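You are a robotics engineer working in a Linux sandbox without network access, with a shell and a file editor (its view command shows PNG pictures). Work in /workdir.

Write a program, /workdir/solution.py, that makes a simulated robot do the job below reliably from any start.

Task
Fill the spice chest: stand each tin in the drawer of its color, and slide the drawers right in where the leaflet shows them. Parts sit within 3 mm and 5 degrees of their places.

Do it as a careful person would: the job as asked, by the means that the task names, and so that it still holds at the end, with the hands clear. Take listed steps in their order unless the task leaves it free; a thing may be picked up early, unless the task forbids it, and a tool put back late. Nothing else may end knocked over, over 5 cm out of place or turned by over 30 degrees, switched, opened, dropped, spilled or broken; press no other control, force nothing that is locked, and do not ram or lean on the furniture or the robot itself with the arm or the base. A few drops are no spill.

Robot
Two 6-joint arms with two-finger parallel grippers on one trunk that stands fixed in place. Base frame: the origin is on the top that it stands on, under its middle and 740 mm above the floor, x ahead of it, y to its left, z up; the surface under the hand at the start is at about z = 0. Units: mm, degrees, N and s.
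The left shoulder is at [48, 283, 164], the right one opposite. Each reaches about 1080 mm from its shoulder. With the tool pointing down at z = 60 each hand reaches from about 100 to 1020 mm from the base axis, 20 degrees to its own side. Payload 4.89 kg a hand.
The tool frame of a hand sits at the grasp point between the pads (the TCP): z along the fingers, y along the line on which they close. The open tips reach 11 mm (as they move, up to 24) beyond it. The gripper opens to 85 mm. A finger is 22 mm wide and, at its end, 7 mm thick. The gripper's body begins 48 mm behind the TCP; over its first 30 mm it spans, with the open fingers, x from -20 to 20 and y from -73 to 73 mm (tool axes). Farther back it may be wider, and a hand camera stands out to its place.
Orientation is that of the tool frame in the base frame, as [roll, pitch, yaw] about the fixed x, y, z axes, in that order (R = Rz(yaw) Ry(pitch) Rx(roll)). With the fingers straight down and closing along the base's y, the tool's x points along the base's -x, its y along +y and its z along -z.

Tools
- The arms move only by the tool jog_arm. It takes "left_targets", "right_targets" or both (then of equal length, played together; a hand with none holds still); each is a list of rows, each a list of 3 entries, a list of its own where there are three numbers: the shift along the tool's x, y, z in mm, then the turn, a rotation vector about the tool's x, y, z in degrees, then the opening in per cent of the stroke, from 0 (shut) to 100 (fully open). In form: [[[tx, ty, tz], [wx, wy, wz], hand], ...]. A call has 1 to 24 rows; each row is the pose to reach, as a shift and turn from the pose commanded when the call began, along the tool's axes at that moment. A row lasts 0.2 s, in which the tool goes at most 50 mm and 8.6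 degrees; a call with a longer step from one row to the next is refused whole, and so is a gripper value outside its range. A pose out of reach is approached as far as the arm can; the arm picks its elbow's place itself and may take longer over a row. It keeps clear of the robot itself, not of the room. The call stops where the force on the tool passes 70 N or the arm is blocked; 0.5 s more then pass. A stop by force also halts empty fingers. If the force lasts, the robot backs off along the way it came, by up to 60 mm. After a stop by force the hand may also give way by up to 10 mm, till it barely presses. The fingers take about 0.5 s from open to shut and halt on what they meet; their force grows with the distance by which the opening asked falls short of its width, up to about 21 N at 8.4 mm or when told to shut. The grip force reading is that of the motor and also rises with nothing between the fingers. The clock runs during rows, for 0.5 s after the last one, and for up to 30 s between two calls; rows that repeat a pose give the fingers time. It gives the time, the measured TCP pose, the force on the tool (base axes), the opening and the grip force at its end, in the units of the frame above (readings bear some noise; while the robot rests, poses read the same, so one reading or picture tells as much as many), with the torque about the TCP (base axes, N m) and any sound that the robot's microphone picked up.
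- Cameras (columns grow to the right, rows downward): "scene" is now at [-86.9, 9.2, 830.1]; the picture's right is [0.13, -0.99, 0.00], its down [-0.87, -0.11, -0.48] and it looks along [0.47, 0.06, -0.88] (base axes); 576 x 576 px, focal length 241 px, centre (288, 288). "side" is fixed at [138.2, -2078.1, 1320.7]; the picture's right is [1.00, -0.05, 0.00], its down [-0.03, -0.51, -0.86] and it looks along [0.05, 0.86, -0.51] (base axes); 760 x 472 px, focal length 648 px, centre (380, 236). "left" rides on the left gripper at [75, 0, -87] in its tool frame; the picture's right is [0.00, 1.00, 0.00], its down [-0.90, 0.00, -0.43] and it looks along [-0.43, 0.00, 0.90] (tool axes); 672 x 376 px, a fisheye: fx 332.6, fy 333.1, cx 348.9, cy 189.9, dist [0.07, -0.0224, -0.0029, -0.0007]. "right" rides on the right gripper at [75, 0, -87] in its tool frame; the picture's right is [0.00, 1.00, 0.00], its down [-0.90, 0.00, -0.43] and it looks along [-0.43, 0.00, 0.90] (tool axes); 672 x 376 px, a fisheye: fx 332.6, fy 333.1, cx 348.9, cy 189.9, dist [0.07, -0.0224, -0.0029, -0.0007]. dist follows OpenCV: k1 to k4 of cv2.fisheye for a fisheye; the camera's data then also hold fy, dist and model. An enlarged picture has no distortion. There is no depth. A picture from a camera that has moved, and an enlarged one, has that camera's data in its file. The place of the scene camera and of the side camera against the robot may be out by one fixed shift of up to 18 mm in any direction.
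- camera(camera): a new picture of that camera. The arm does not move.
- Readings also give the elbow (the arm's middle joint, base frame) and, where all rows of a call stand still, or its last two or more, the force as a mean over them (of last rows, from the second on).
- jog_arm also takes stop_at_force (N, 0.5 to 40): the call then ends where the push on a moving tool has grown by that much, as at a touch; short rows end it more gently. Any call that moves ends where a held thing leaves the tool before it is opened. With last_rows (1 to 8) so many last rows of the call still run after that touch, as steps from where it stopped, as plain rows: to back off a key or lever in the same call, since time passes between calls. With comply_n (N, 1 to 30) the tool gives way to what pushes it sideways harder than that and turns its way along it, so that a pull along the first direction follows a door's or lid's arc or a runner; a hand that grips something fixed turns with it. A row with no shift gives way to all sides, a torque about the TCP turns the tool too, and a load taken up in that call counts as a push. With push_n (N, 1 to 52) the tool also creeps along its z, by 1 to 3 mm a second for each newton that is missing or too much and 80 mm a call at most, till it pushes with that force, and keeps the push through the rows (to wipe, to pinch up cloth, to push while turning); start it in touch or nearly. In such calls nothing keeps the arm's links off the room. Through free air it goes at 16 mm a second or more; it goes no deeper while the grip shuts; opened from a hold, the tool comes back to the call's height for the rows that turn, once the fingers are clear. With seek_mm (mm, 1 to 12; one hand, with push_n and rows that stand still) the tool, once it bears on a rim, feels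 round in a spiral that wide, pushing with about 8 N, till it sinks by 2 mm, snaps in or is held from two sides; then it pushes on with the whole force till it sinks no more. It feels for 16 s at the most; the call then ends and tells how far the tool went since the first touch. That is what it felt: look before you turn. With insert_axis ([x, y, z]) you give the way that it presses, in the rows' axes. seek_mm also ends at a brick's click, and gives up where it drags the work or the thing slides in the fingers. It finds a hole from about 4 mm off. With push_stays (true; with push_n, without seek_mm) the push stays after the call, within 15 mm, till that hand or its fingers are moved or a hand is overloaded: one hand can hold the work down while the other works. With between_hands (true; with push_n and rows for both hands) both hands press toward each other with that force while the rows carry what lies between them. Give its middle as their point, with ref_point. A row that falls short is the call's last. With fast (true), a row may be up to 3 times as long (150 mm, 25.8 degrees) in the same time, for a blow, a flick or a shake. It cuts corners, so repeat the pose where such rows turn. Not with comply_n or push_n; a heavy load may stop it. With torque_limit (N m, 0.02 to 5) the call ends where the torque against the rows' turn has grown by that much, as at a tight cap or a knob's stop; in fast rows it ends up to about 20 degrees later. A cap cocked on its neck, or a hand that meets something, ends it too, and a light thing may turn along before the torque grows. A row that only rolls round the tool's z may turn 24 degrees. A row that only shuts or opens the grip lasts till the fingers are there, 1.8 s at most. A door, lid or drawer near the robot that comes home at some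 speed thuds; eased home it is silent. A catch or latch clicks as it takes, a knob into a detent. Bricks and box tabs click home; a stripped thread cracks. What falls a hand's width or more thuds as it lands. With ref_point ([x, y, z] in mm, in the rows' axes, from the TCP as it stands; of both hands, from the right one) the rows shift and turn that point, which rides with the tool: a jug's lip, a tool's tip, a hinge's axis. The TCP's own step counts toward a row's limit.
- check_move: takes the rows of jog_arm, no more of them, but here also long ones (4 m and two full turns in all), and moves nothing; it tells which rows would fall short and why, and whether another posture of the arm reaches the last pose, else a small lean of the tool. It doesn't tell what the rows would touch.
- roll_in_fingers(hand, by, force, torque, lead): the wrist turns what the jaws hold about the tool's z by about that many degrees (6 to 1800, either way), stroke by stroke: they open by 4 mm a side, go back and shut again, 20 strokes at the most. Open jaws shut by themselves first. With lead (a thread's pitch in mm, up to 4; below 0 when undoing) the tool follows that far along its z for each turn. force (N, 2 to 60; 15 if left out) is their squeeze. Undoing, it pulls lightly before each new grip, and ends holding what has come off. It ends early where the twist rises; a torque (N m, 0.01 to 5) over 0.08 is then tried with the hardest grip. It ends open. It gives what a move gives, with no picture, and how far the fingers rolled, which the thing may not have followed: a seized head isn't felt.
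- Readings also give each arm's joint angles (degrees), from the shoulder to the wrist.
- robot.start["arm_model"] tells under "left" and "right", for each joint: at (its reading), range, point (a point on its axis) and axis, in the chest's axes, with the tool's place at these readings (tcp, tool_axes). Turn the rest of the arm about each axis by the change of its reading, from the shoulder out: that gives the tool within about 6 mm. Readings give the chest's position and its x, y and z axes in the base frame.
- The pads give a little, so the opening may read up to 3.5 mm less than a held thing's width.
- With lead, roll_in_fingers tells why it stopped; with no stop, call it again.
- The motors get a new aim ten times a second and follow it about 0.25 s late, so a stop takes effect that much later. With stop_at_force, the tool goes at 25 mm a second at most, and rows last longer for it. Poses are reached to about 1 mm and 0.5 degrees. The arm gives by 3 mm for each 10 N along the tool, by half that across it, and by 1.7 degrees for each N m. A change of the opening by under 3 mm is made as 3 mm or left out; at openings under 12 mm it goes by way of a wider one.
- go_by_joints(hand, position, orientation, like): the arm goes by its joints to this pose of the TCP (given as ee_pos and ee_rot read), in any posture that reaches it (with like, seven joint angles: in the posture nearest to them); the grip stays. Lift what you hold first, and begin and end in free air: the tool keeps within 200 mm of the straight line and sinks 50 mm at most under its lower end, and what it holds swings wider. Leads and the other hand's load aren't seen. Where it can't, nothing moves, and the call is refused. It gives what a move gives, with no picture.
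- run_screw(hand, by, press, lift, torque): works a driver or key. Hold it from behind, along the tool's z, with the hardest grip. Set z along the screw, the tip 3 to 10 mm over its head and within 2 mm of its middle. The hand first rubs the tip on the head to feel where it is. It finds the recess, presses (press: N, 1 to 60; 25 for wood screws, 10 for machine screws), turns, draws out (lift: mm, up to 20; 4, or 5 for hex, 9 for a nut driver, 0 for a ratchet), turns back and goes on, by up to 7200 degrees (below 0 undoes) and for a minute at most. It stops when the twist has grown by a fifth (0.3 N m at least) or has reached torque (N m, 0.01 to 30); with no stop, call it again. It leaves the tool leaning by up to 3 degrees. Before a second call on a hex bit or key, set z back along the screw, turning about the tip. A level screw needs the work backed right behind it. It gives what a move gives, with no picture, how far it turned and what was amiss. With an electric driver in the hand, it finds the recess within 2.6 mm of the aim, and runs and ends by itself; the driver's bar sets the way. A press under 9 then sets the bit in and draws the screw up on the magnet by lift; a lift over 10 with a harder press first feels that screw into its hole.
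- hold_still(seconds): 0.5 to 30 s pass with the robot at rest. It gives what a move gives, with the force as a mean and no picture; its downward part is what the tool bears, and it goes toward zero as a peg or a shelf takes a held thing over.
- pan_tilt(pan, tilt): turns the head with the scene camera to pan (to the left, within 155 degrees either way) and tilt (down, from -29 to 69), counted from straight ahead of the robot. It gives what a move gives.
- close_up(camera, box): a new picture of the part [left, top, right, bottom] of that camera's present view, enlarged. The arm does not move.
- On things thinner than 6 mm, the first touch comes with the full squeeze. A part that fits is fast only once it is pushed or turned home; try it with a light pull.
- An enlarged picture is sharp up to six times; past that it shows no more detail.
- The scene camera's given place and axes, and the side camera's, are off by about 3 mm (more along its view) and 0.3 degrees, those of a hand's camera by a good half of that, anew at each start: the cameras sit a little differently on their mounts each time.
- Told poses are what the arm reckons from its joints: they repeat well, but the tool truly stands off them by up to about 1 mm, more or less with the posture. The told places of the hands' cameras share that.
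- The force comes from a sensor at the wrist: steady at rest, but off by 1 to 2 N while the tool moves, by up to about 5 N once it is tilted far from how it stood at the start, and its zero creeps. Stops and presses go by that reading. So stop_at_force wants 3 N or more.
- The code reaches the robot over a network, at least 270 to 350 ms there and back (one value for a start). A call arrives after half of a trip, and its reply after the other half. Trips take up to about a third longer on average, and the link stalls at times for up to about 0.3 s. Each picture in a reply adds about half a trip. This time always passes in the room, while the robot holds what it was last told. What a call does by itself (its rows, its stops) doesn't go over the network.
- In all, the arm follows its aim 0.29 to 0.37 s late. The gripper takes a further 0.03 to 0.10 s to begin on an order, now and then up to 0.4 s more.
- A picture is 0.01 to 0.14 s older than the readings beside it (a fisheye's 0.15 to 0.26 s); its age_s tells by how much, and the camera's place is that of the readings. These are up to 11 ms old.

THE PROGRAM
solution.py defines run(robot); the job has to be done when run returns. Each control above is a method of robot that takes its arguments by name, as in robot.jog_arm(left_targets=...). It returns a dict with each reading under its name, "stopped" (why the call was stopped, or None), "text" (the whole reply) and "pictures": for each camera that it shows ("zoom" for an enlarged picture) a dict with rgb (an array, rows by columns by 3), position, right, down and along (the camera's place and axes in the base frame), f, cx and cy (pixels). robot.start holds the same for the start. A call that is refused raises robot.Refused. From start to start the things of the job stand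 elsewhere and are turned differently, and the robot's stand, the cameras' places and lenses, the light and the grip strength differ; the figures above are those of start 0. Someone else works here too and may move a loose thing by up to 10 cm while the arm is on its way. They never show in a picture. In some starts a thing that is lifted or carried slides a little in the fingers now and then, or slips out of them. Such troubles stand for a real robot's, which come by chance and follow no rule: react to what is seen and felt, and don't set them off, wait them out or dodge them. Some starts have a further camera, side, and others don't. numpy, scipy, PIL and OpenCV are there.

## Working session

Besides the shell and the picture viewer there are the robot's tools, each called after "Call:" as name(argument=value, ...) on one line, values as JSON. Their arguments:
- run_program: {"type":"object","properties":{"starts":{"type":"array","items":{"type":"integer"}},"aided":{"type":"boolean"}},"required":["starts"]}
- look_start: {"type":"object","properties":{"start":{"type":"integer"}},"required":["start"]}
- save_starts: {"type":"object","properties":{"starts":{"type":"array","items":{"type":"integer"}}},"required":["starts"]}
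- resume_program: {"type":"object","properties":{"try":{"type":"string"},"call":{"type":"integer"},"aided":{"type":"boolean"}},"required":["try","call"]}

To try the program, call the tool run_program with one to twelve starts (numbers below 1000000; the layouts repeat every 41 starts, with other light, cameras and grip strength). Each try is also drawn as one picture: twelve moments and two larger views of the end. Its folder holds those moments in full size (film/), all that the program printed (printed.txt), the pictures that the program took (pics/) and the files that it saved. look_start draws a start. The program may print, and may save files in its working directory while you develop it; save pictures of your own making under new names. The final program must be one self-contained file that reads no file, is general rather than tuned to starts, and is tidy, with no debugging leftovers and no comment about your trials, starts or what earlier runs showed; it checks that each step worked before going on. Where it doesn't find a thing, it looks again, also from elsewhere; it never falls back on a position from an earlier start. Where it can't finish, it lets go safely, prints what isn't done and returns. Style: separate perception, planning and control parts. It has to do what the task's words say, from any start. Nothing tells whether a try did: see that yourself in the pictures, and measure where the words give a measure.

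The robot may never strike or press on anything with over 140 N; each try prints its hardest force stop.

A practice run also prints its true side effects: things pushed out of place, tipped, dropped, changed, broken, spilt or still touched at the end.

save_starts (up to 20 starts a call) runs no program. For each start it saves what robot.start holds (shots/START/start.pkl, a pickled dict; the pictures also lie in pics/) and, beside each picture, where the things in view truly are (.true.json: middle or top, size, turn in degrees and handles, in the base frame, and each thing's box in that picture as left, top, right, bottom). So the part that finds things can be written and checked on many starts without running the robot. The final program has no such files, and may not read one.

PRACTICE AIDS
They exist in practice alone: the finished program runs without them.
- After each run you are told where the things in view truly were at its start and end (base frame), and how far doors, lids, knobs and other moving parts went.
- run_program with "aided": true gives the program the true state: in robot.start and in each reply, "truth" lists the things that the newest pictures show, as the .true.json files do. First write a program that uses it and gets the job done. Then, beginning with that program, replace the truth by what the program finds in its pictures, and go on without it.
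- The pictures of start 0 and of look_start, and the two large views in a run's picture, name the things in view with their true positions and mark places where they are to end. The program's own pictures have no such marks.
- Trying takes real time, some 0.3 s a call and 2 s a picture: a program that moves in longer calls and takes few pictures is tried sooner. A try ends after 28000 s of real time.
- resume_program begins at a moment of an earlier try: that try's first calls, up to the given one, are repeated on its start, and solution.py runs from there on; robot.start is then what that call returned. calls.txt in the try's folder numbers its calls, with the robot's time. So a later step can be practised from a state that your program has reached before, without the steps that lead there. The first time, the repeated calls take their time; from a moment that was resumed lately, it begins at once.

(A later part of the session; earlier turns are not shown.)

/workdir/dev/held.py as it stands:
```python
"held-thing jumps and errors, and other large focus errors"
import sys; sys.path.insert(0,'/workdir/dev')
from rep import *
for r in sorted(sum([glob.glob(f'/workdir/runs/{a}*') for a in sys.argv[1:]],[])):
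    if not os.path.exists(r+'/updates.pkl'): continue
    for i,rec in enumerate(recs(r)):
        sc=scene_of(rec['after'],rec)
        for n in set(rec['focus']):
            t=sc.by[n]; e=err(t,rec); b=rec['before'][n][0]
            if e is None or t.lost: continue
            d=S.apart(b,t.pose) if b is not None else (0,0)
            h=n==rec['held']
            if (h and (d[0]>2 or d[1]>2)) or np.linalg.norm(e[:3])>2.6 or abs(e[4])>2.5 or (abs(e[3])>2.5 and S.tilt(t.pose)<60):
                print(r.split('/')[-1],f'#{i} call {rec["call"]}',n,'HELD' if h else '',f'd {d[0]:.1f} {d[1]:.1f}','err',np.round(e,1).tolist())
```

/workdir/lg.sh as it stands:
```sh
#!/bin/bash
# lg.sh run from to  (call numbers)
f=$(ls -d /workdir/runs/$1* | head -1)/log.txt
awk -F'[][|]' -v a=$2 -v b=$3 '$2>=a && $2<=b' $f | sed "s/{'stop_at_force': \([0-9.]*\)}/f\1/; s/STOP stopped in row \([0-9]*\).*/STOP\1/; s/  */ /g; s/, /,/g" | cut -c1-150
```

Call:
run_program(starts=[1,2,3,5,6,8,9,10,11,13,14,15], aided=true)

```text
start 1: the program ran to its end; ended at 901 s after 408 calls; force stops 0; side effects: none; picture: runs/014_start1/film.png
truly, at the start (base frame, mm): red spice drawer middle [200.0, -92.0, 43.0], turned -76.0 degrees; cinnamon tin middle [367.0, 371.0, 36.0], turned 158.0 degrees; yellow spice drawer middle [153.0, 312.0, 36.0], turned 42.0 degrees; ginger tin middle [369.0, -160.0, 36.0], turned -90.0 degrees; blue spice drawer middle [160.0, -254.0, 37.0], turned 151.0 degrees; cloves tin middle [351.0, 283.0, 36.0], turned 28.0 degrees; green spice drawer middle [149.0, 10.0, 35.0], turned -63.0 degrees; nutmeg tin middle [261.0, 360.0, 36.0], turned 136.0 degrees; cream spice drawer middle [239.0, 138.0, 43.0], turned -8.0 degrees; allspice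 tin middle [394.0, -100.0, 36.0], turned 81.0 degrees; spice chest leaflet middle [649.0, -182.0, 133.0], turned -89.0 degrees; spice chest middle [409.0, 100.0, 107.0], turned -90.0 degrees
truly, at the end (base frame, mm): red spice drawer middle [391.0, 162.0, 71.0], turned -90.0 degrees; cinnamon tin middle [398.0, 163.0, 68.0], turned 90.0 degrees; yellow spice drawer middle [391.0, 99.0, 71.0], turned -90.0 degrees; ginger tin middle [400.0, 100.0, 68.0], turned -91.0 degrees; blue spice drawer middle [391.0, 35.0, 71.0], turned -90.0 degrees; cloves tin middle [401.0, 35.0, 68.0], turned 90.0 degrees; green spice drawer middle [431.0, 132.0, 134.0], turned -90.0 degrees; nutmeg tin middle [439.0, 132.0, 131.0], turned 89.0 degrees; cream spice drawer middle [431.0, 68.0, 134.0], turned -90.0 degrees; allspice tin middle [440.0, 68.0, 131.0], turned 89.0 degrees; spice chest middle [409.0, 100.0, 107.0], turned -90.0 degrees; birch pastry board middle [349.0, 100.0, 7.0], turned -90.0 degrees
truly, parts that move: red gift box left inner wall turns from 90 (shut) to 0 (open) degrees: 0 at the start, 0 to 0 on the way, 0 at the end
Yellow tin: the fingers did not close on the yellow tin as they should.
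Yellow drawer: the fingers met something on their way down to the yellow drawer.
Yellow drawer: the fingers met something on their way down to the yellow drawer.
Yellow drawer: the fingers met something on their way down to the yellow drawer.
Yellow drawer: the fingers met something on their way down to the yellow drawer.
All five drawers are filled and in.

start 2: the program ran to its end; ended at 721 s after 314 calls; force stops 0; side effects: none; picture: runs/014_start2/film.png
truly, at the start (base frame, mm): red spice drawer middle [165.0, -74.0, 38.0], turned 126.0 degrees; cinnamon tin middle [354.0, 428.0, 36.0], turned -60.0 degrees; yellow spice drawer middle [261.0, 253.0, 43.0], turned 158.0 degrees; ginger tin middle [401.0, -183.0, 36.0], turned 180.0 degrees; blue spice drawer middle [163.0, -201.0, 36.0], turned -88.0 degrees; cloves tin middle [411.0, 340.0, 36.0], turned -123.0 degrees; green spice drawer middle [172.0, 44.0, 39.0], turned -59.0 degrees; nutmeg tin middle [207.0, 391.0, 36.0], turned -166.0 degrees; cream spice drawer middle [232.0, 149.0, 43.0], turned -105.0 degrees; allspice tin middle [389.0, -80.0, 36.0], turned -90.0 degrees; spice chest middle [409.0, 100.0, 107.0], turned -90.0 degrees; spice chest leaflet middle [644.0, -162.0, 133.0], turned -88.0 degrees; birch pastry board middle [349.0, 100.0, 7.0], turned -90.0 degrees
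truly, at the end (base frame, mm): red spice drawer middle [391.0, 162.0, 71.0], turned -90.0 degrees; cinnamon tin middle [400.0, 162.0, 68.0], turned -90.0 degrees; yellow spice drawer middle [391.0, 100.0, 71.0], turned -90.0 degrees; ginger tin middle [400.0, 100.0, 68.0], turned -91.0 degrees; blue spice drawer middle [391.0, 36.0, 71.0], turned -90.0 degrees; cloves tin middle [399.0, 36.0, 68.0], turned -90.0 degrees; green spice drawer middle [431.0, 131.0, 134.0], turned -90.0 degrees; nutmeg tin middle [439.0, 130.0, 131.0], turned 90.0 degrees; cream spice drawer middle [431.0, 67.0, 134.0], turned -90.0 degrees; allspice tin middle [439.0, 67.0, 131.0], turned -90.0 degrees; spice chest middle [409.0, 100.0, 107.0], turned -90.0 degrees; birch pastry board middle [349.0, 100.0, 7.0], turned -90.0 degrees
All five drawers are filled and in.

start 3: the program ran to its end; ended at 715 s after 315 calls; force stops 0; side effects: none; picture: runs/014_start3/film.png
truly, at the start (base frame, mm): red spice drawer middle [150.0, -224.0, 35.0], turned 32.0 degrees; cinnamon tin middle [333.0, 288.0, 36.0], turned 159.0 degrees; yellow spice drawer middle [246.0, 190.0, 43.0], turned 142.0 degrees; ginger tin middle [387.0, -242.0, 36.0], turned 73.0 degrees; blue spice drawer middle [217.0, -397.0, 39.0], turned -5.0 degrees; cloves tin middle [375.0, 196.0, 36.0], turned 14.0 degrees; green spice drawer middle [147.0, -94.0, 29.0], turned 164.0 degrees; nutmeg tin middle [161.0, 232.0, 22.0], turned -1.0 degrees; cream spice drawer middle [170.0, 67.0, 37.0], turned 5.0 degrees; allspice tin middle [349.0, -167.0, 36.0], turned -144.0 degrees; spice chest middle [409.0, 0.0, 107.0], turned -90.0 degrees; spice chest leaflet middle [636.0, -337.0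, 133.0], turned -87.0 degrees; birch pastry board middle [349.0, 0.0, 7.0], turned -90.0 degrees
truly, at the end (base frame, mm): red spice drawer middle [391.0, 62.0, 71.0], turned -90.0 degrees; cinnamon tin middle [400.0, 63.0, 68.0], turned 89.0 degrees; yellow spice drawer middle [391.0, -1.0, 71.0], turned -90.0 degrees; ginger tin middle [399.0, -2.0, 68.0], turned -90.0 degrees; blue spice drawer middle [391.0, -64.0, 71.0], turned -90.0 degrees; cloves tin middle [399.0, -64.0, 68.0], turned 90.0 degrees; green spice drawer middle [431.0, 31.0, 134.0], turned -90.0 degrees; nutmeg tin middle [440.0, 32.0, 131.0], turned 90.0 degrees; cream spice drawer middle [431.0, -33.0, 134.0], turned -90.0 degrees; allspice tin middle [440.0, -33.0, 131.0], turned 91.0 degrees; spice chest middle [409.0, 0.0, 107.0], turned -90.0 degrees; birch pastry board middle [349.0, 0.0, 7.0], turned -90.0 degrees
truly, parts that move: red gift box left inner wall turns from 90 (shut) to 0 (open) degrees: 0 at the start, 0 to 0 on the way, 0 at the end; red gift box left wall top turns from 90 (shut) to 0 (open) degrees: 0 at the start, 0 to 0 on the way, 0 at the end
All five drawers are filled and in.

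start 5: the program ran to its end; ended at 710 s after 328 calls; force stops 0; side effects: none; picture: runs/014_start5/film.png
truly, at the start (base frame, mm): red spice drawer middle [246.0, -90.0, 43.0], turned -90.0 degrees; cinnamon tin middle [369.0, 375.0, 36.0], turned 63.0 degrees; yellow spice drawer middle [214.0, 247.0, 43.0], turned -62.0 degrees; ginger tin middle [338.0, -158.0, 36.0], turned -55.0 degrees; blue spice drawer middle [155.0, -174.0, 29.0], turned 101.0 degrees; cloves tin middle [379.0, 280.0, 36.0], turned -90.0 degrees; green spice drawer middle [256.0, 19.0, 43.0], turned 172.0 degrees; nutmeg tin middle [275.0, 412.0, 36.0], turned -23.0 degrees; cream spice drawer middle [261.0, 138.0, 43.0], turned 12.0 degrees; allspice tin middle [389.0, -80.0, 36.0], turned -90.0 degrees; spice chest middle [409.0, 100.0, 107.0], turned -90.0 degrees; spice chest leaflet middle [637.0, -241.0, 133.0], turned -88.0 degrees; birch pastry board middle [349.0, 100.0, 7.0], turned -90.0 degrees
truly, at the end (base frame, mm): red spice drawer middle [391.0, 163.0, 71.0], turned -90.0 degrees; cinnamon tin middle [399.0, 164.0, 68.0], turned 90.0 degrees; yellow spice drawer middle [391.0, 100.0, 71.0], turned -90.0 degrees; ginger tin middle [399.0, 100.0, 68.0], turned -90.0 degrees; blue spice drawer middle [391.0, 36.0, 71.0], turned -90.0 degrees; cloves tin middle [399.0, 35.0, 68.0], turned 90.0 degrees; green spice drawer middle [431.0, 132.0, 134.0], turned -90.0 degrees; nutmeg tin middle [439.0, 133.0, 131.0], turned -91.0 degrees; cream spice drawer middle [431.0, 68.0, 134.0], turned -90.0 degrees; allspice tin middle [440.0, 69.0, 131.0], turned -90.0 degrees; spice chest middle [409.0, 100.0, 107.0], turned -90.0 degrees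; birch pastry board middle [349.0, 100.0, 7.0], turned -90.0 degrees
All five drawers are filled and in.

start 6: the program ran to its end; ended at 696 s after 317 calls; force stops 0; side effects: none; picture: runs/014_start6/film.png
truly, at the start (base frame, mm): red spice drawer middle [243.0, -88.0, 43.0], turned 69.0 degrees; cinnamon tin middle [324.0, 392.0, 36.0], turned 140.0 degrees; yellow spice drawer middle [152.0, 226.0, 35.0], turned -71.0 degrees; ginger tin middle [378.0, -167.0, 36.0], turned 16.0 degrees; blue spice drawer middle [210.0, -254.0, 43.0], turned 63.0 degrees; cloves tin middle [400.0, 318.0, 36.0], turned 141.0 degrees; green spice drawer middle [246.0, 10.0, 43.0], turned -90.0 degrees; nutmeg tin middle [196.0, 363.0, 36.0], turned 128.0 degrees; cream spice drawer middle [265.0, 120.0, 43.0], turned -128.0 degrees; allspice tin middle [406.0, -69.0, 36.0], turned -5.0 degrees; spice chest middle [409.0, 100.0, 107.0], turned -90.0 degrees; spice chest leaflet middle [633.0, -117.0, 133.0], turned -93.0 degrees; birch pastry board middle [349.0, 100.0, 7.0], turned -90.0 degrees
truly, at the end (base frame, mm): red spice drawer middle [391.0, 163.0, 71.0], turned -90.0 degrees; cinnamon tin middle [400.0, 163.0, 68.0], turned -89.0 degrees; yellow spice drawer middle [391.0, 99.0, 71.0], turned -90.0 degrees; ginger tin middle [400.0, 99.0, 68.0], turned 89.0 degrees; blue spice drawer middle [391.0, 35.0, 71.0], turned -90.0 degrees; cloves tin middle [399.0, 36.0, 68.0], turned 89.0 degrees; green spice drawer middle [431.0, 132.0, 134.0], turned -90.0 degrees; nutmeg tin middle [439.0, 133.0, 131.0], turned 89.0 degrees; cream spice drawer middle [431.0, 69.0, 134.0], turned -90.0 degrees; allspice tin middle [439.0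, 69.0, 131.0], turned 89.0 degrees; spice chest middle [409.0, 100.0, 107.0], turned -90.0 degrees; birch pastry board middle [349.0, 100.0, 7.0], turned -90.0 degrees
truly, parts that move: red gift box left inner wall turns from 90 (shut) to 0 (open) degrees: 0 at the start, 0 to 0 on the way, 0 at the end
All five drawers are filled and in.

start 8: the program ran to its end; ended at 637 s after 296 calls; force stops 0; side effects: none; picture: runs/014_start8/film.png
truly, at the start (base frame, mm): red spice drawer middle [210.0, -100.0, 43.0], turned -94.0 degrees; cinnamon tin middle [321.0, 378.0, 36.0], turned 102.0 degrees; yellow spice drawer middle [142.0, 227.0, 29.0], turned -158.0 degrees; ginger tin middle [369.0, -160.0, 36.0], turned -90.0 degrees; blue spice drawer middle [258.0, -233.0, 43.0], turned -155.0 degrees; cloves tin middle [299.0, 256.0, 36.0], turned 77.0 degrees; green spice drawer middle [160.0, 2.0, 35.0], turned -2.0 degrees; nutmeg tin middle [206.0, 387.0, 36.0], turned -102.0 degrees; cream spice drawer middle [248.0, 130.0, 43.0], turned -169.0 degrees; allspice tin middle [389.0, -80.0, 36.0], turned -90.0 degrees; spice chest leaflet middle [640.0, -175.0, 133.0], turned -90.0 degrees; spice chest middle [409.0, 100.0, 107.0], turned -90.0 degrees; birch pastry board middle [349.0, 100.0, 7.0], turned -90.0 degrees
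truly, at the end (base frame, mm): red spice drawer middle [391.0, 163.0, 71.0], turned -90.0 degrees; cinnamon tin middle [399.0, 163.0, 68.0], turned 90.0 degrees; yellow spice drawer middle [391.0, 99.0, 71.0], turned -90.0 degrees; ginger tin middle [400.0, 98.0, 68.0], turned -90.0 degrees; blue spice drawer middle [391.0, 35.0, 71.0], turned -90.0 degrees; cloves tin middle [399.0, 35.0, 68.0], turned 90.0 degrees; green spice drawer middle [90.0, -13.0, 29.0], turned -14.0 degrees; nutmeg tin middle [206.0, 387.0, 36.0], turned -102.0 degrees; cream spice drawer middle [431.0, 68.0, 134.0], turned -90.0 degrees; allspice tin middle [440.0, 67.0, 131.0], turned -90.0 degrees; spice chest middle [409.0, 100.0, 107.0], turned -90.0 degrees; birch pastry board middle [349.0, 100.0, 7.0], turned -90.0 degrees
No way was found to go on with the green drawer.
No way was found to go on with the green drawer.
Not done: green.

start 9: the program ran to its end; ended at 866 s after 391 calls; force stops 0; side effects: none; picture: runs/014_start9/film.png
truly, at the start (base frame, mm): red spice drawer middle [204.0, -193.0, 43.0], turned 26.0 degrees; cinnamon tin middle [345.0, 305.0, 36.0], turned -27.0 degrees; yellow spice drawer middle [161.0, 187.0, 38.0], turned 120.0 degrees; ginger tin middle [398.0, -261.0, 36.0], turned -5.0 degrees; blue spice drawer middle [259.0, -330.0, 43.0], turned -122.0 degrees; cloves tin middle [337.0, 198.0, 36.0], turned -173.0 degrees; green spice drawer middle [153.0, -56.0, 29.0], turned -173.0 degrees; nutmeg tin middle [151.0, 272.0, 22.0], turned -102.0 degrees; cream spice drawer middle [149.0, 59.0, 29.0], turned 102.0 degrees; allspice tin middle [385.0, -157.0, 36.0], turned -60.0 degrees; spice chest middle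 [409.0, 0.0, 107.0], turned -90.0 degrees; spice chest leaflet middle [633.0, -253.0, 133.0], turned -92.0 degrees; birch pastry board middle [349.0, 0.0, 7.0], turned -90.0 degrees; pudding carrier leaflet middle [569.0, -530.0, 853.0], turned -90.0 degrees
truly, at the end (base frame, mm): red spice drawer middle [391.0, 63.0, 71.0], turned -90.0 degrees; cinnamon tin middle [399.0, 62.0, 68.0], turned -89.0 degrees; yellow spice drawer middle [391.0, -1.0, 71.0], turned -90.0 degrees; ginger tin middle [399.0, 1.0, 68.0], turned -90.0 degrees; blue spice drawer middle [391.0, -64.0, 71.0], turned -90.0 degrees; cloves tin middle [401.0, -63.0, 68.0], turned -90.0 degrees; green spice drawer middle [431.0, 31.0, 134.0], turned -90.0 degrees; nutmeg tin middle [441.0, 31.0, 131.0], turned -91.0 degrees; cream spice drawer middle [431.0, -32.0, 134.0], turned -90.0 degrees; allspice tin middle [441.0, -32.0, 131.0], turned 89.0 degrees; spice chest middle [409.0, 0.0, 107.0], turned -90.0 degrees; birch pastry board middle [349.0, 0.0, 7.0], turned -90.0 degrees
Yellow drawer: the yellow drawer slipped out of the fingers.
All five drawers are filled and in.

start 10: the program ran to its end; ended at 753 s after 338 calls; force stops 0; side effects: none; picture: runs/014_start10/film.png
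truly, at the start (base frame, mm): red spice drawer middle [150.0, -204.0, 35.0], turned -47.0 degrees; cinnamon tin middle [340.0, 291.0, 36.0], turned 65.0 degrees; yellow spice drawer middle [261.0, 214.0, 43.0], turned 91.0 degrees; ginger tin middle [399.0, -272.0, 36.0], turned -177.0 degrees; blue spice drawer middle [267.0, -294.0, 43.0], turned 15.0 degrees; cloves tin middle [405.0, 198.0, 36.0], turned -114.0 degrees; green spice drawer middle [239.0, -80.0, 43.0], turned -153.0 degrees; nutmeg tin middle [259.0, 280.0, 36.0], turned -90.0 degrees; cream spice drawer middle [272.0, 103.0, 43.0], turned -26.0 degrees; allspice tin middle [389.0, -180.0, 36.0], turned -90.0 degrees; spice chest leaflet middle [638.0, -264.0, 133.0], turned -87.0 degrees; spice chest middle [409.0, 0.0, 107.0], turned -90.0 degrees; birch pastry board middle [349.0, 0.0, 7.0], turned -90.0 degrees
truly, at the end (base frame, mm): red spice drawer middle [391.0, 62.0, 71.0], turned -90.0 degrees; cinnamon tin middle [400.0, 62.0, 68.0], turned 91.0 degrees; yellow spice drawer middle [391.0, -1.0, 71.0], turned -90.0 degrees; ginger tin middle [400.0, -1.0, 68.0], turned 91.0 degrees; blue spice drawer middle [391.0, -63.0, 71.0], turned -90.0 degrees; cloves tin middle [399.0, -62.0, 68.0], turned 90.0 degrees; green spice drawer middle [431.0, 31.0, 134.0], turned -90.0 degrees; nutmeg tin middle [440.0, 31.0, 131.0], turned -90.0 degrees; cream spice drawer middle [431.0, -33.0, 134.0], turned -90.0 degrees; allspice tin middle [439.0, -34.0, 131.0], turned -91.0 degrees; spice chest middle [409.0, 0.0, 107.0], turned -90.0 degrees; birch pastry board middle [349.0, 0.0, 7.0], turned -90.0 degrees
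Red drawer: the red drawer did not come down as far as it should.
All five drawers are filled and in.

start 11: the program ran to its end; ended at 675 s after 321 calls; force stops 0; side effects: none; picture: runs/014_start11/film.png
truly, at the start (base frame, mm): red spice drawer middle [270.0, -79.0, 43.0], turned -89.0 degrees; cinnamon tin middle [370.0, 432.0, 36.0], turned -161.0 degrees; yellow spice drawer middle [245.0, 290.0, 43.0], turned -90.0 degrees; ginger tin middle [370.0, -143.0, 36.0], turned -93.0 degrees; blue spice drawer middle [139.0, -194.0, 29.0], turned 72.0 degrees; cloves tin middle [379.0, 280.0, 36.0], turned -90.0 degrees; green spice drawer middle [202.0, 42.0, 43.0], turned 105.0 degrees; nutmeg tin middle [224.0, 368.0, 36.0], turned -67.0 degrees; cream spice drawer middle [254.0, 190.0, 43.0], turned 8.0 degrees; allspice tin middle [392.0, -51.0, 36.0], turned 71.0 degrees; spice chest leaflet middle [632.0, -192.0, 133.0], turned -91.0 degrees; spice chest middle [409.0, 100.0, 107.0], turned -90.0 degrees; birch pastry board middle [349.0, 100.0, 7.0], turned -90.0 degrees
truly, at the end (base frame, mm): red spice drawer middle [391.0, 163.0, 71.0], turned -90.0 degrees; cinnamon tin middle [400.0, 163.0, 68.0], turned -90.0 degrees; yellow spice drawer middle [391.0, 100.0, 71.0], turned -90.0 degrees; ginger tin middle [399.0, 100.0, 68.0], turned -90.0 degrees; blue spice drawer middle [391.0, 37.0, 71.0], turned -90.0 degrees; cloves tin middle [400.0, 36.0, 68.0], turned 91.0 degrees; green spice drawer middle [431.0, 131.0, 134.0], turned -90.0 degrees; nutmeg tin middle [439.0, 131.0, 131.0], turned -91.0 degrees; cream spice drawer middle [431.0, 68.0, 134.0], turned -90.0 degrees; allspice tin middle [440.0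, 68.0, 131.0], turned 90.0 degrees; spice chest middle [409.0, 100.0, 107.0], turned -90.0 degrees; birch pastry board middle [349.0, 100.0, 7.0], turned -90.0 degrees
Yellow tin: the yellow tin slipped out of the fingers.
Green drawer: the green drawer slipped out of the fingers.
All five drawers are filled and in.

start 13: the program ran to its end; ended at 766 s after 360 calls; force stops 0; side effects: none; picture: runs/014_start13/film.png
truly, at the start (base frame, mm): red spice drawer middle [246.0, -90.0, 43.0], turned -90.0 degrees; cinnamon tin middle [349.0, 360.0, 36.0], turned -90.0 degrees; yellow spice drawer middle [146.0, 237.0, 34.0], turned 31.0 degrees; ginger tin middle [347.0, -137.0, 36.0], turned -100.0 degrees; blue spice drawer middle [188.0, -281.0, 43.0], turned 143.0 degrees; cloves tin middle [406.0, 251.0, 36.0], turned 76.0 degrees; green spice drawer middle [246.0, 10.0, 43.0], turned -90.0 degrees; nutmeg tin middle [225.0, 382.0, 36.0], turned -172.0 degrees; cream spice drawer middle [200.0, 119.0, 43.0], turned -104.0 degrees; allspice tin middle [389.0, -80.0, 36.0], turned -90.0 degrees; spice chest leaflet middle [643.0, -185.0, 133.0], turned -89.0 degrees; spice chest middle [409.0, 100.0, 107.0], turned -90.0 degrees; birch pastry board middle [349.0, 100.0, 7.0], turned -90.0 degrees
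truly, at the end (base frame, mm): red spice drawer middle [391.0, 162.0, 71.0], turned -90.0 degrees; cinnamon tin middle [400.0, 163.0, 68.0], turned -90.0 degrees; yellow spice drawer middle [391.0, 100.0, 71.0], turned -90.0 degrees; ginger tin middle [399.0, 99.0, 68.0], turned -88.0 degrees; blue spice drawer middle [391.0, 36.0, 71.0], turned -90.0 degrees; cloves tin middle [399.0, 34.0, 68.0], turned 90.0 degrees; green spice drawer middle [431.0, 132.0, 134.0], turned -90.0 degrees; nutmeg tin middle [439.0, 131.0, 131.0], turned -89.0 degrees; cream spice drawer middle [431.0, 67.0, 134.0], turned -90.0 degrees; allspice tin middle [441.0, 68.0, 131.0], turned -90.0 degrees; spice chest middle [409.0, 100.0, 107.0], turned -90.0 degrees; birch pastry board middle [349.0, 100.0, 7.0], turned -90.0 degrees
truly, parts that move: red gift box left inner wall turns from 90 (shut) to 0 (open) degrees: 0 at the start, 0 to 0 on the way, 0 at the end
Blue tin: the blue tin slipped out of the fingers.
Green tin: the green tin slipped out of the fingers.
All five drawers are filled and in.

start 14: the program ran to its end; ended at 651 s after 299 calls; force stops 0; side effects: none; picture: runs/014_start14/film.png
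truly, at the start (base frame, mm): red spice drawer middle [246.0, -190.0, 43.0], turned -90.0 degrees; cinnamon tin middle [370.0, 250.0, 36.0], turned 141.0 degrees; yellow spice drawer middle [264.0, 202.0, 43.0], turned 33.0 degrees; ginger tin middle [408.0, -282.0, 36.0], turned 6.0 degrees; blue spice drawer middle [255.0, -309.0, 43.0], turned 59.0 degrees; cloves tin middle [379.0, 180.0, 36.0], turned -90.0 degrees; green spice drawer middle [170.0, -96.0, 39.0], turned -106.0 degrees; nutmeg tin middle [192.0, 311.0, 36.0], turned -60.0 degrees; cream spice drawer middle [149.0, 76.0, 29.0], turned 8.0 degrees; allspice tin middle [389.0, -180.0, 36.0], turned -90.0 degrees; spice chest leaflet middle [652.0, -345.0, 133.0], turned -90.0 degrees; spice chest middle [409.0, 0.0, 107.0], turned -90.0 degrees; birch pastry board middle [349.0, 0.0, 7.0], turned -90.0 degrees
truly, at the end (base frame, mm): red spice drawer middle [391.0, 62.0, 71.0], turned -90.0 degrees; cinnamon tin middle [399.0, 62.0, 68.0], turned 89.0 degrees; yellow spice drawer middle [391.0, 0.0, 71.0], turned -90.0 degrees; ginger tin middle [400.0, 1.0, 68.0], turned -91.0 degrees; blue spice drawer middle [391.0, -64.0, 71.0], turned -90.0 degrees; cloves tin middle [399.0, -64.0, 68.0], turned 91.0 degrees; green spice drawer middle [431.0, 31.0, 134.0], turned -90.0 degrees; nutmeg tin middle [440.0, 29.0, 131.0], turned -90.0 degrees; cream spice drawer middle [431.0, -33.0, 134.0], turned -90.0 degrees; allspice tin middle [440.0, -32.0, 131.0], turned -90.0 degrees; spice chest middle [409.0, 0.0, 107.0], turned -90.0 degrees; birch pastry board middle [349.0, 0.0, 7.0], turned -90.0 degrees
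All five drawers are filled and in.

start 15: the program ran to its end; ended at 946 s after 435 calls; force stops 0; side effects: none; picture: runs/014_start15/film.png
truly, at the start (base frame, mm): red spice drawer middle [167.0, -91.0, 38.0], turned 88.0 degrees; cinnamon tin middle [343.0, 440.0, 36.0], turned 120.0 degrees; yellow spice drawer middle [246.0, 290.0, 43.0], turned -90.0 degrees; ginger tin middle [282.0, -168.0, 36.0], turned 138.0 degrees; blue spice drawer middle [161.0, -211.0, 36.0], turned 19.0 degrees; cloves tin middle [396.0, 316.0, 36.0], turned 93.0 degrees; green spice drawer middle [147.0, 78.0, 35.0], turned 52.0 degrees; nutmeg tin middle [227.0, 364.0, 36.0], turned -40.0 degrees; cream spice drawer middle [267.0, 191.0, 43.0], turned -155.0 degrees; allspice tin middle [360.0, -80.0, 36.0], turned -120.0 degrees; spice chest leaflet middle [638.0, -191.0, 133.0], turned -87.0 degrees; spice chest middle [409.0, 100.0, 107.0], turned -90.0 degrees; birch pastry board middle [349.0, 100.0, 7.0], turned -90.0 degrees
truly, at the end (base frame, mm): red spice drawer middle [391.0, 163.0, 71.0], turned -90.0 degrees; cinnamon tin middle [400.0, 162.0, 68.0], turned 89.0 degrees; yellow spice drawer middle [391.0, 100.0, 71.0], turned -90.0 degrees; ginger tin middle [400.0, 99.0, 68.0], turned 89.0 degrees; blue spice drawer middle [391.0, 36.0, 71.0], turned -90.0 degrees; cloves tin middle [400.0, 36.0, 68.0], turned 90.0 degrees; green spice drawer middle [431.0, 131.0, 134.0], turned -90.0 degrees; nutmeg tin middle [440.0, 131.0, 131.0], turned -90.0 degrees; cream spice drawer middle [431.0, 67.0, 134.0], turned -90.0 degrees; allspice tin middle [440.0, 66.0, 131.0], turned -90.0 degrees; spice chest middle [409.0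, 100.0, 107.0], turned -90.0 degrees; birch pastry board middle [349.0, 100.0, 7.0], turned -90.0 degrees
truly, parts that move: red gift box left inner wall turns from 90 (shut) to 0 (open) degrees: 0 at the start, 0 to 0 on the way, 0 at the end
Blue drawer: the blue drawer slipped out of the fingers.
Cream tin: the cream tin slipped out of the fingers.
All five drawers are filled and in.
```

```bash
cd /workdir && grep -n "green drawer" runs/014_start8/log.txt | cut -c1-170 | head; grep "PRINT\|MOVE" runs/014_start1/log.txt | cut -c1-120 | head -24; grep "PRINT" runs/014_start10/log.txt; grep -h SOUND runs/014*/log.txt | head; python3 dev/held.py 014 | grep -v chest | cut -c5-
```

```text
13:[11|19]       green drawer  q-1.00 [159.0, 2.0, 35.0]  err [-1.1, 0.3, 0.4] yaw 0.2 tilt 15.0/16
235:[166|362]       green drawer LOST q0.29 [159.0, 2.0, 35.0]  err [68.9, 15.3, 6.4] yaw 12.2 tilt 15.0/0
240:[169|369]       green drawer LOST q-1.00 [159.0, 2.0, 35.0]  err [68.9, 15.3, 6.4] yaw 12.2 tilt 15.0/0
248:[174|379]       green drawer LOST q-1.00 [159.0, 2.0, 35.0]  err [68.9, 15.3, 6.4] yaw 12.2 tilt 15.0/0
255:[177|387]       green drawer LOST q-1.00 [159.0, 2.0, 35.0]  err [68.9, 15.3, 6.4] yaw 12.2 tilt 15.0/0
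260:[180|393]       green drawer LOST q-1.00 [159.0, 2.0, 35.0]  err [68.9, 15.3, 6.4] yaw 12.2 tilt 15.0/0
270:[186|407]       green drawer LOST q-1.00 [159.0, 2.0, 35.0]  err [68.9, 15.3, 6.4] yaw 12.2 tilt 15.0/0
275:[189|413]       green drawer LOST q-1.00 [159.0, 2.0, 35.0]  err [68.9, 15.3, 6.4] yaw 12.2 tilt 15.0/0
286:[197|427]       green drawer LOST q-1.00 [159.0, 2.0, 35.0]  err [68.9, 15.3, 6.4] yaw 12.2 tilt 15.0/0
300:[206|449]       green drawer LOST q-1.00 [159.0, 2.0, 35.0]  err [68.9, 15.3, 6.4] yaw 12.2 tilt 15.0/0
[11|22] MOVE cream drawer right -> [110.0, 142.0, 0.0] w49.8 c0 lean 0
[28|67] MOVE red drawer right -> [229.0, -79.0, 14.0] w49.8 c0 lean 0
[44|98] MOVE red tin right -> red drawer w38.0 c1 lean 0
[61|138] MOVE red drawer right -> chest w49.8 c0 lean 0
[84|184] MOVE push red drawer right
[92|205] MOVE yellow drawer right -> [110.0, 282.0, 0.0] w6.8 c12 lean 15
[110|246] MOVE yellow tin right -> yellow drawer w38.0 c1 lean 0
[119|267] PRINT Yellow tin: the fingers did not close on the yellow tin as they should.
[119|267] MOVE yellow tin right -> yellow drawer w38.0 c1 lean 0
[126|277] MOVE yellow tin right -> yellow drawer w38.0 c1 lean 0
[143|318] MOVE yellow drawer right -> chest w49.8 c0 lean 0
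[152|336] PRINT Yellow drawer: the fingers met something on their way down to the yellow drawer.
[152|336] MOVE yellow drawer right -> chest w49.8 c0 lean 0
[161|354] PRINT Yellow drawer: the fingers met something on their way down to the yellow drawer.
[161|354] MOVE yellow drawer right -> [230.0, 101.0, 14.0] w49.8 c0 lean 0
[167|370] PRINT Yellow drawer: the fingers met something on their way down to the yellow drawer.
[167|370] MOVE yellow drawer right -> [230.0, 101.0, 14.0] w49.8 c0 lean 0
[172|381] PRINT Yellow drawer: the fingers met something on their way down to the yellow drawer.
[172|381] MOVE yellow drawer right -> [230.0, 101.0, 14.0] w49.8 c8 lean 0
[189|417] MOVE yellow drawer right -> chest w49.8 c0 lean 0
[212|459] MOVE push yellow drawer right
[221|481] MOVE blue drawer right -> [229.0, -79.0, 14.0] w6.8 c16 lean 15
[239|525] MOVE blue tin right -> blue drawer w38.0 c1 lean 0
[257|570] MOVE blue drawer right -> chest w49.8 c0 lean 0
[44|105] PRINT Red drawer: the red drawer did not come down as far as it should.
[338|753] PRINT All five drawers are filled and in.
[220|483] SOUND heard: thud
start1 #84 call 407 red tin  d 0.6 0.3 err [3.3, 1.5, 0.0, 0.3, 0.0]
start1 #84 call 407 green tin  d 1.1 0.6 err [2.9, -0.0, 0.2, 1.1, 0.0]
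start10 #6 call 32 red drawer  d 3.4 6.8 err [-0.1, -2.2, 2.1, 0.0, 1.0]
start10 #7 call 38 red drawer HELD d 3.5 1.1 err [-0.0, -1.8, -0.6, -0.8, -4.7]
start10 #8 call 41 red drawer HELD d 0.1 0.2 err [-0.2, -0.9, -0.2, -0.8, -5.8]
start10 #9 call 46 red drawer HELD d 0.3 0.8 err [0.4, -1.5, -0.3, -0.7, -4.0]
start10 #10 call 49 red drawer HELD d 0.3 0.2 err [0.0, -1.3, 0.4, -0.1, -4.7]
start10 #30 call 147 yellow tin  d 3.7 0.5 err [-4.2, 0.2, 0.4, -0.5, 0.3]
start10 #58 call 282 cream tin HELD d 2.3 3.5 err [-0.7, 0.4, 1.2, -0.3, 2.6]
start10 #59 call 287 cream tin  d 3.0 0.2 err [-3.3, -0.6, -0.0, -0.1, 0.0]
start10 #70 call 337 yellow tin  d 0.4 0.4 err [-3.9, 0.4, 0.0, -1.0, 0.0]
start11 #25 call 130 yellow tin  d 3.3 0.3 err [3.7, -0.3, -0.0, 0.6, 0.3]
start11 #28 call 149 blue tin HELD d 5.6 4.2 err [-2.4, 1.0, 2.6, -0.2, 4.2]
start11 #29 call 152 blue tin HELD d 5.0 2.7 err [0.8, -0.3, -0.3, -0.2, -2.3]
start11 #46 call 235 green drawer HELD d 3.2 1.2 err [-0.5, -0.0, -0.3, -0.1, -0.1]
start11 #54 call 277 cream tin HELD d 5.3 0.2 err [-0.5, -0.9, -0.7, -0.4, 0.8]
start11 #63 call 320 yellow tin  d 1.1 0.4 err [4.1, 0.6, -0.0, 0.0, 0.0]
start13 #58 call 301 cream tin HELD d 3.1 0.0 err [-0.1, 0.7, 0.4, 0.3, 0.2]
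start13 #71 call 359 yellow tin  d 0.1 0.5 err [3.4, -0.2, 0.0, -2.1, 0.0]
start13 #71 call 359 green tin  d 0.6 0.1 err [3.3, 0.2, 0.2, -1.1, 0.0]
start15 #50 call 247 green tin  d 2.5 2.1 err [2.0, 0.2, -2.5, -0.1, 2.1]
start15 #51 call 253 green tin HELD d 1.9 3.1 err [0.9, 0.1, -1.8, -0.0, 1.0]
start3 #64 call 314 yellow tin  d 0.8 0.5 err [2.8, -0.8, -0.0, -0.4, 0.0]
start5 #67 call 327 red tin  d 1.2 0.2 err [3.2, 2.3, 0.0, 0.2, 0.0]
start5 #67 call 327 green tin  d 0.6 0.0 err [3.0, 0.5, 0.2, 1.0, 0.0]
start6 #5 call 31 red tin  d 2.4 2.3 err [1.2, 1.5, -2.4, 0.1, 2.3]
start8 #10 call 53 red tin HELD d 0.8 2.9 err [1.3, 0.0, -0.5, 0.2, 2.8]
start9 #38 call 189 blue tin HELD d 3.3 3.2 err [0.5, -0.6, 0.7, 0.4, 3.2]
start9 #49 call 234 blue drawer HELD d 4.1 2.1 err [-0.4, -0.2, -0.9, 0.1, -0.8]
start9 #54 call 264 green drawer HELD d 3.1 0.4 err [0.8, 1.0, 2.4, 0.3, -0.6]
```

```bash
cd /workdir && ./lg.sh 014_start1/ 143 178 2>/dev/null || true; sed -i 's|runs/$1\* |runs/$1 /workdir/runs/$1* 2>/dev/null |' lg.sh; cat lg.sh; ./lg.sh 014_start1 146 178;  grep -l SOUND runs/014*/log.txt; ./lg.sh 014_start10 28 56
```

```text
#!/bin/bash
# lg.sh run from to  (call numbers)
f=$(ls -d /workdir/runs/$1 /workdir/runs/$1* 2>/dev/null | head -1)/log.txt
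awk -F'[][|]' -v a=$2 -v b=$3 '$2>=a && $2<=b' $f | sed "s/{'stop_at_force': \([0-9.]*\)}/f\1/; s/STOP stopped in row \([0-9]*\).*/STOP\1/; s/  */ /g; s/, /,/g" | cut -c1-150
[146|324] LOOK #30 0.3s held=None
[146|324] chest q0.85 [410.0,100.0,107.0] d [0.2,0.1,0.0] 0.1 err [0.7,0.4,0.0] yaw -0.2 tilt 0.0/0
[147|326] jog r 2 [345.1,100.2,156.9] err [-0.1,0.2,-0.2] 0.1 op 68.0 F [-0.1,-0.5,0.2] 
[148|329] jog r 9 [134.5,282.4,93.5] err [-0.2,0.2,-0.7] 0.3 op 68.0 F [0.2,-0.4,0.4] 
[149|329] LOOK #31 0.1s held=None
[149|329] yellow drawer q0.96 [133.0,282.0,28.0] d [-0.1,-0.1,0.0] 0.0 err [0.0,0.1,-0.5] yaw 0.1 tilt 0.0/0
[149|329] yellow tin q0.87 [142.0,283.0,26.0] d [0.7,0.1,0.0] 0.0 err [0.1,0.5,-0.0] yaw 0.1 tilt 0.0/0
[150|331] jog r 2 [134.6,282.4,84.6] err [-0.0,0.3,0.4] 0.5 op 68.0 F [0.2,-0.4,0.5] 
[151|334] jog r 17 [134.8,281.5,48.3] err [0.2,-0.6,24.1] 0.2 op 68.0 F [-0.1,-0.1,0.6] f6 
[152|336] jog r 5 [134.7,281.7,118.3] err [-0.2,0.2,0.0] 0.1 op 68.0 F [-0.1,-0.4,0.0] 
[152|336] PRINT Yellow drawer: the fingers met something on their way down to the yellow drawer.
[152|336] MOVE yellow drawer right -> chest w49.8 c0 lean 0
[153|338] jog r 2 [134.7,281.8,118.4] err [0.0,0.1,0.1] 0.1 op 85.2 F [-0.2,-0.4,-0.1] 
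[154|341] jog r 9 [344.7,100.4,157.7] err [-0.1,-0.2,0.7] 0.1 op 85.2 F [-0.1,-0.3,0.4] 
[155|341] LOOK #32 0.3s held=None
[155|341] chest q0.85 [410.0,100.0,107.0] d [-0.0,-0.1,-0.0] 0.0 err [0.7,0.3,0.0] yaw -0.2 tilt 0.0/0
[156|344] jog r 2 [344.4,100.6,157.6] err [-0.3,0.2,-0.1] 0.5 op 68.0 F [-0.4,-0.1,0.4] 
[157|346] jog r 9 [135.0,282.8,95.4] err [0.4,0.7,1.2] 0.2 op 68.0 F [0.3,-0.6,0.4] 
[158|346] LOOK #33 0.1s held=None
[158|346] yellow drawer q0.96 [133.0,282.0,28.0] d [-0.1,0.1,0.0] 0.1 err [-0.1,0.2,-0.5] yaw 0.1 tilt 0.0/0
[158|346] yellow tin q0.88 [142.0,283.0,26.0] d [0.1,0.1,0.0] 0.1 err [0.1,0.6,-0.0] yaw 0.1 tilt 0.0/0
[159|349] jog r 2 [134.6,282.1,84.4] err [0.1,-0.1,0.2] 0.3 op 68.0 F [0.1,-0.1,0.7] 
[160|352] jog r 17 [134.4,282.0,48.8] err [-0.1,-0.2,24.6] 0.2 op 68.0 F [-0.3,-0.2,0.6] f6 
[161|354] jog r 5 [134.3,281.9,119.5] err [-0.2,-0.3,0.7] 0.0 op 68.0 F [-0.1,-0.1,-0.2] 
[161|354] PRINT Yellow drawer: the fingers met something on their way down to the yellow drawer.
[161|354] MOVE yellow drawer right -> [230.0,101.0,14.0] w49.8 c0 lean 0
[162|360] jog r 18 [200.9,282.3,93.9] err [0.9,0.1,-0.3] 0.2 op 68.0 F [0.0,-0.1,0.7] 
[163|363] jog r 12 [134.4,282.4,94.4] err [-0.1,0.2,0.2] 0.2 op 68.0 F [0.3,-0.2,0.5] 
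[164|363] LOOK #34 0.1s held=None
[164|363] yellow drawer q0.91 [134.0,282.0,28.0] d [0.9,0.1,0.0] 0.1 err [0.8,0.2,-0.5] yaw 0.0 tilt 0.0/0
[164|363] yellow tin q0.78 [144.0,282.0,26.0] d [1.4,-0.3,0.0] 0.1 err [1.5,0.4,-0.0] yaw 0.0 tilt 0.0/0
[165|365] jog r 2 [135.1,282.4,84.3] err [-0.3,0.2,0.1] 0.2 op 68.0 F [0.0,-0.3,0.8] 
[166|368] jog r 17 [134.6,282.1,48.8] err [-0.8,-0.1,24.6] 0.2 op 68.0 F [-0.1,-0.3,0.5] f6 
[167|370] jog r 5 [134.5,282.2,119.3] err [-0.1,0.2,0.5] 0.1 op 68.0 F [0.0,-0.2,0.0] 
[167|370] PRINT Yellow drawer: the fingers met something on their way down to the yellow drawer.
[167|370] MOVE yellow drawer right -> [230.0,101.0,14.0] w49.8 c0 lean 0
[168|373] jog r 2 [135.9,281.9,93.7] err [0.5,-0.3,-0.5] 0.3 op 68.0 F [0.0,-0.3,0.6] 
[169|373] LOOK #35 0.1s held=None
[169|373] yellow drawer q0.90 [134.0,282.0,28.0] d [-0.1,0.1,0.0] 0.0 err [0.7,0.3,-0.5] yaw 0.1 tilt 0.0/0
[169|373] yellow tin q0.83 [143.0,282.0,26.0] d [-0.1,0.0,0.0] 0.0 err [1.4,0.4,-0.0] yaw 0.1 tilt 0.0/0
[170|375] jog r 2 [135.5,282.6,84.2] err [0.2,0.3,-0.0] 0.4 op 68.0 F [-0.1,-0.1,0.6] 
[171|378] jog r 17 [135.1,282.2,49.0] err [-0.2,-0.2,24.8] 0.4 op 68.0 F [-0.2,-0.4,0.7] f6 
[172|381] jog r 5 [135.1,282.0,119.1] err [-0.2,-0.6,0.1] 0.2 op 68.0 F [0.0,-0.2,-0.1] 
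[172|381] PRINT Yellow drawer: the fingers met something on their way down to the yellow drawer.
[172|381] MOVE yellow drawer right -> [230.0,101.0,14.0] w49.8 c8 lean 0
[173|387] jog r 24 [146.8,283.1,95.6] err [0.1,0.8,0.2] 0.2 op 68.0 F [0.0,-0.3,0.4] 
[174|389] jog r 2 [147.8,282.2,93.9] err [0.5,-0.2,-0.3] 0.2 op 68.0 F [-0.4,-0.1,0.4] 
[175|389] LOOK #36 0.1s held=None
[175|389] yellow drawer q0.93 [133.0,282.0,28.0] d [-1.0,-0.0,0.0] 0.1 err [-0.3,0.3,-0.5] yaw 0.1 tilt 0.0/0
[175|389] yellow tin q0.79 [141.0,283.0,26.0] d [-2.6,0.4,0.0] 0.1 err [-1.2,0.8,-0.0] yaw 0.1 tilt 0.0/0
[176|391] jog r 2 [145.8,281.8,84.0] err [-0.5,-0.6,-0.2] 0.3 op 68.0 F [0.1,-0.4,0.4] 
[177|396] jog r 17 [145.9,282.7,26.7] err [-0.4,0.3,2.5] 0.2 op 68.0 F [-0.2,0.1,0.5] f6 
[178|398] jog r 2 [145.9,282.6,26.8] err [0.0,-0.1,0.1] 0.1 op 50.0 F [0.0,0.1,0.5] 
runs/014_start13/log.txt
[28|66] jog r 2 [132.1,140.1,24.6] err [-0.1,0.0,-0.1] 0.0 op 67.5 F [-0.2,-0.4,-0.2] 
[29|68] jog r 5 [132.0,139.4,94.7] err [0.0,-0.7,0.1] 0.1 op 67.5 F [-0.7,-0.1,0.2] 
[30|68] LOOK #5 0.9s held=None
[30|68] cream drawer q0.84 [131.0,140.0,28.0] d [0.1,-0.3,-0.3] 0.1 err [0.1,-0.3,-0.5] yaw -0.2 tilt 0.0/0
[30|68] MOVE red drawer right -> [109.0,-161.0,0.0] w49.8 c12 lean 15
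[31|75] jog r 10 [160.4,-193.0,110.0] err [-1.0,-0.1,-0.2] 0.3 op 67.5 F [-0.3,-0.3,0.1] 
[32|75] LOOK #6 0.4s held=None
[32|75] red drawer q0.84 [150.0,-206.0,37.0] d [0.1,-1.7,2.1] 6.8 err [-0.1,-2.2,2.1] yaw 0.0 tilt 17.0/16
[33|78] jog r 3 [167.5,-199.2,103.0] err [0.8,0.2,1.1] 0.4 op 67.5 F [-0.1,0.4,0.2] 
[34|83] jog r 18 [162.6,-194.7,41.8] err [-0.2,-0.5,-0.4] 0.5 op 67.5 F [0.0,-0.5,0.4] f6 
[35|84] jog r 2 [162.5,-194.8,42.1] err [-0.1,-0.1,0.3] 0.1 op 51.2 F [-0.7,-0.4,0.3] 
[36|87] jog r 6 [163.1,-194.1,118.1] err [0.3,0.1,-0.1] 0.4 op 51.2 F [0.0,-0.5,-0.4] 
[37|89] jog r 8 [148.0,-160.3,104.2] err [-0.0,0.3,-0.5] 0.3 op 51.2 F [-0.6,-0.4,-0.2] 
[38|89] LOOK #7 1.4s held=red drawer
[38|89] red drawer q0.69 [131.0,-161.0,101.0] d [0.9,0.2,-2.7] 1.1 err [-0.0,-1.8,-0.6] yaw -0.8 tilt 1.3/6
[39|93] jog r 2 [147.3,-160.6,88.3] err [0.1,0.2,0.2] 0.6 op 51.2 F [-0.3,0.0,-0.2] 
[40|96] jog r 11 [147.0,-160.9,43.0] err [-0.2,-0.1,-0.1] 0.2 op 51.2 F [-0.6,-0.2,-0.3] f6 
[41|96] LOOK #8 2.0s held=red drawer
[41|96] red drawer q0.72 [130.0,-161.0,41.0] d [0.0,0.0,-0.0] 0.2 err [-0.2,-0.9,-0.2] yaw -0.8 tilt 0.2/6
[42|100] jog r 1 [147.0,-161.0,42.9] err [-0.2,-0.2,-0.2] 0.4 op 51.2 F [-0.7,-0.3,-0.3] 
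[43|102] jog r 9 [147.3,-160.8,34.2] err [0.1,0.0,7.1] 0.4 op 50.9 F [-0.3,-0.1,-0.2] f4 STOP7
[44|105] jog r 10 [147.7,-161.1,88.1] err [0.5,-0.3,-0.0] 0.5 op 50.9 F [-0.1,0.3,-1.0] 
[44|105] PRINT Red drawer: the red drawer did not come down as far as it should.
[44|105] MOVE red drawer right -> [109.0,-161.0,0.0] w49.8 c0.0 lean 17
[45|107] jog r 2 [146.6,-161.2,107.3] err [-0.6,-0.4,0.2] 0.4 op 50.9 F [-0.2,0.1,-0.7] 
[46|107] LOOK #9 1.3s held=red drawer
[46|107] red drawer q0.74 [129.0,-162.0,105.0] d [-0.4,-0.0,0.0] 0.8 err [0.4,-1.5,-0.3] yaw -0.7 tilt 1.0/5
[47|110] jog r 3 [147.7,-160.2,87.5] err [0.0,0.6,-0.3] 0.2 op 50.9 F [-0.3,0.0,-0.6] 
[48|114] jog r 11 [147.6,-161.3,43.5] err [-0.1,-0.5,0.7] 0.2 op 50.9 F [0.2,0.0,-0.4] f6 
[49|114] LOOK #10 1.7s held=red drawer
[49|114] red drawer q0.78 [130.0,-161.0,41.0] d [-0.2,-0.0,-0.1] 0.2 err [0.0,-1.3,0.4] yaw -0.1 tilt 0.3/5
[50|117] jog r 1 [148.1,-160.2,42.6] err [0.3,0.6,-0.4] 0.5 op 50.9 F [-0.1,0.1,-0.7] 
[51|120] jog r 9 [148.3,-160.6,33.0] err [0.5,0.2,6.0] 0.2 op 50.9 F [-0.1,0.2,-0.6] f4 STOP8
[52|121] jog r 2 [147.4,-160.7,32.9] err [-0.9,-0.1,-0.1] 0.1 op 68.0 F [-0.1,0.2,-0.2] 
[53|123] jog r 5 [168.1,-161.3,99.7] err [0.2,-0.3,-0.1] 0.0 op 68.0 F [-0.8,0.3,-0.6] 
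[54|123] LOOK #11 0.1s held=None
[54|123] red drawer q0.94 [130.0,-160.0,28.0] d [-0.9,0.5,-2.0] 1.6 err [0.0,-0.9,-0.5] yaw 0.4 tilt 0.0/0
[54|123] MOVE red tin right -> red drawer w38.0 c1 lean 0
[55|126] jog r 2 [168.0,-161.2,99.5] err [-0.1,0.1,-0.2] 0.0 op 56.0 F [-1.0,0.1,-0.4] 
[56|132] jog r 23 [338.7,291.6,129.6] err [-1.4,1.0,-1.5] 0.5 op 56.0 F [-0.1,-0.5,-0.8] 
```

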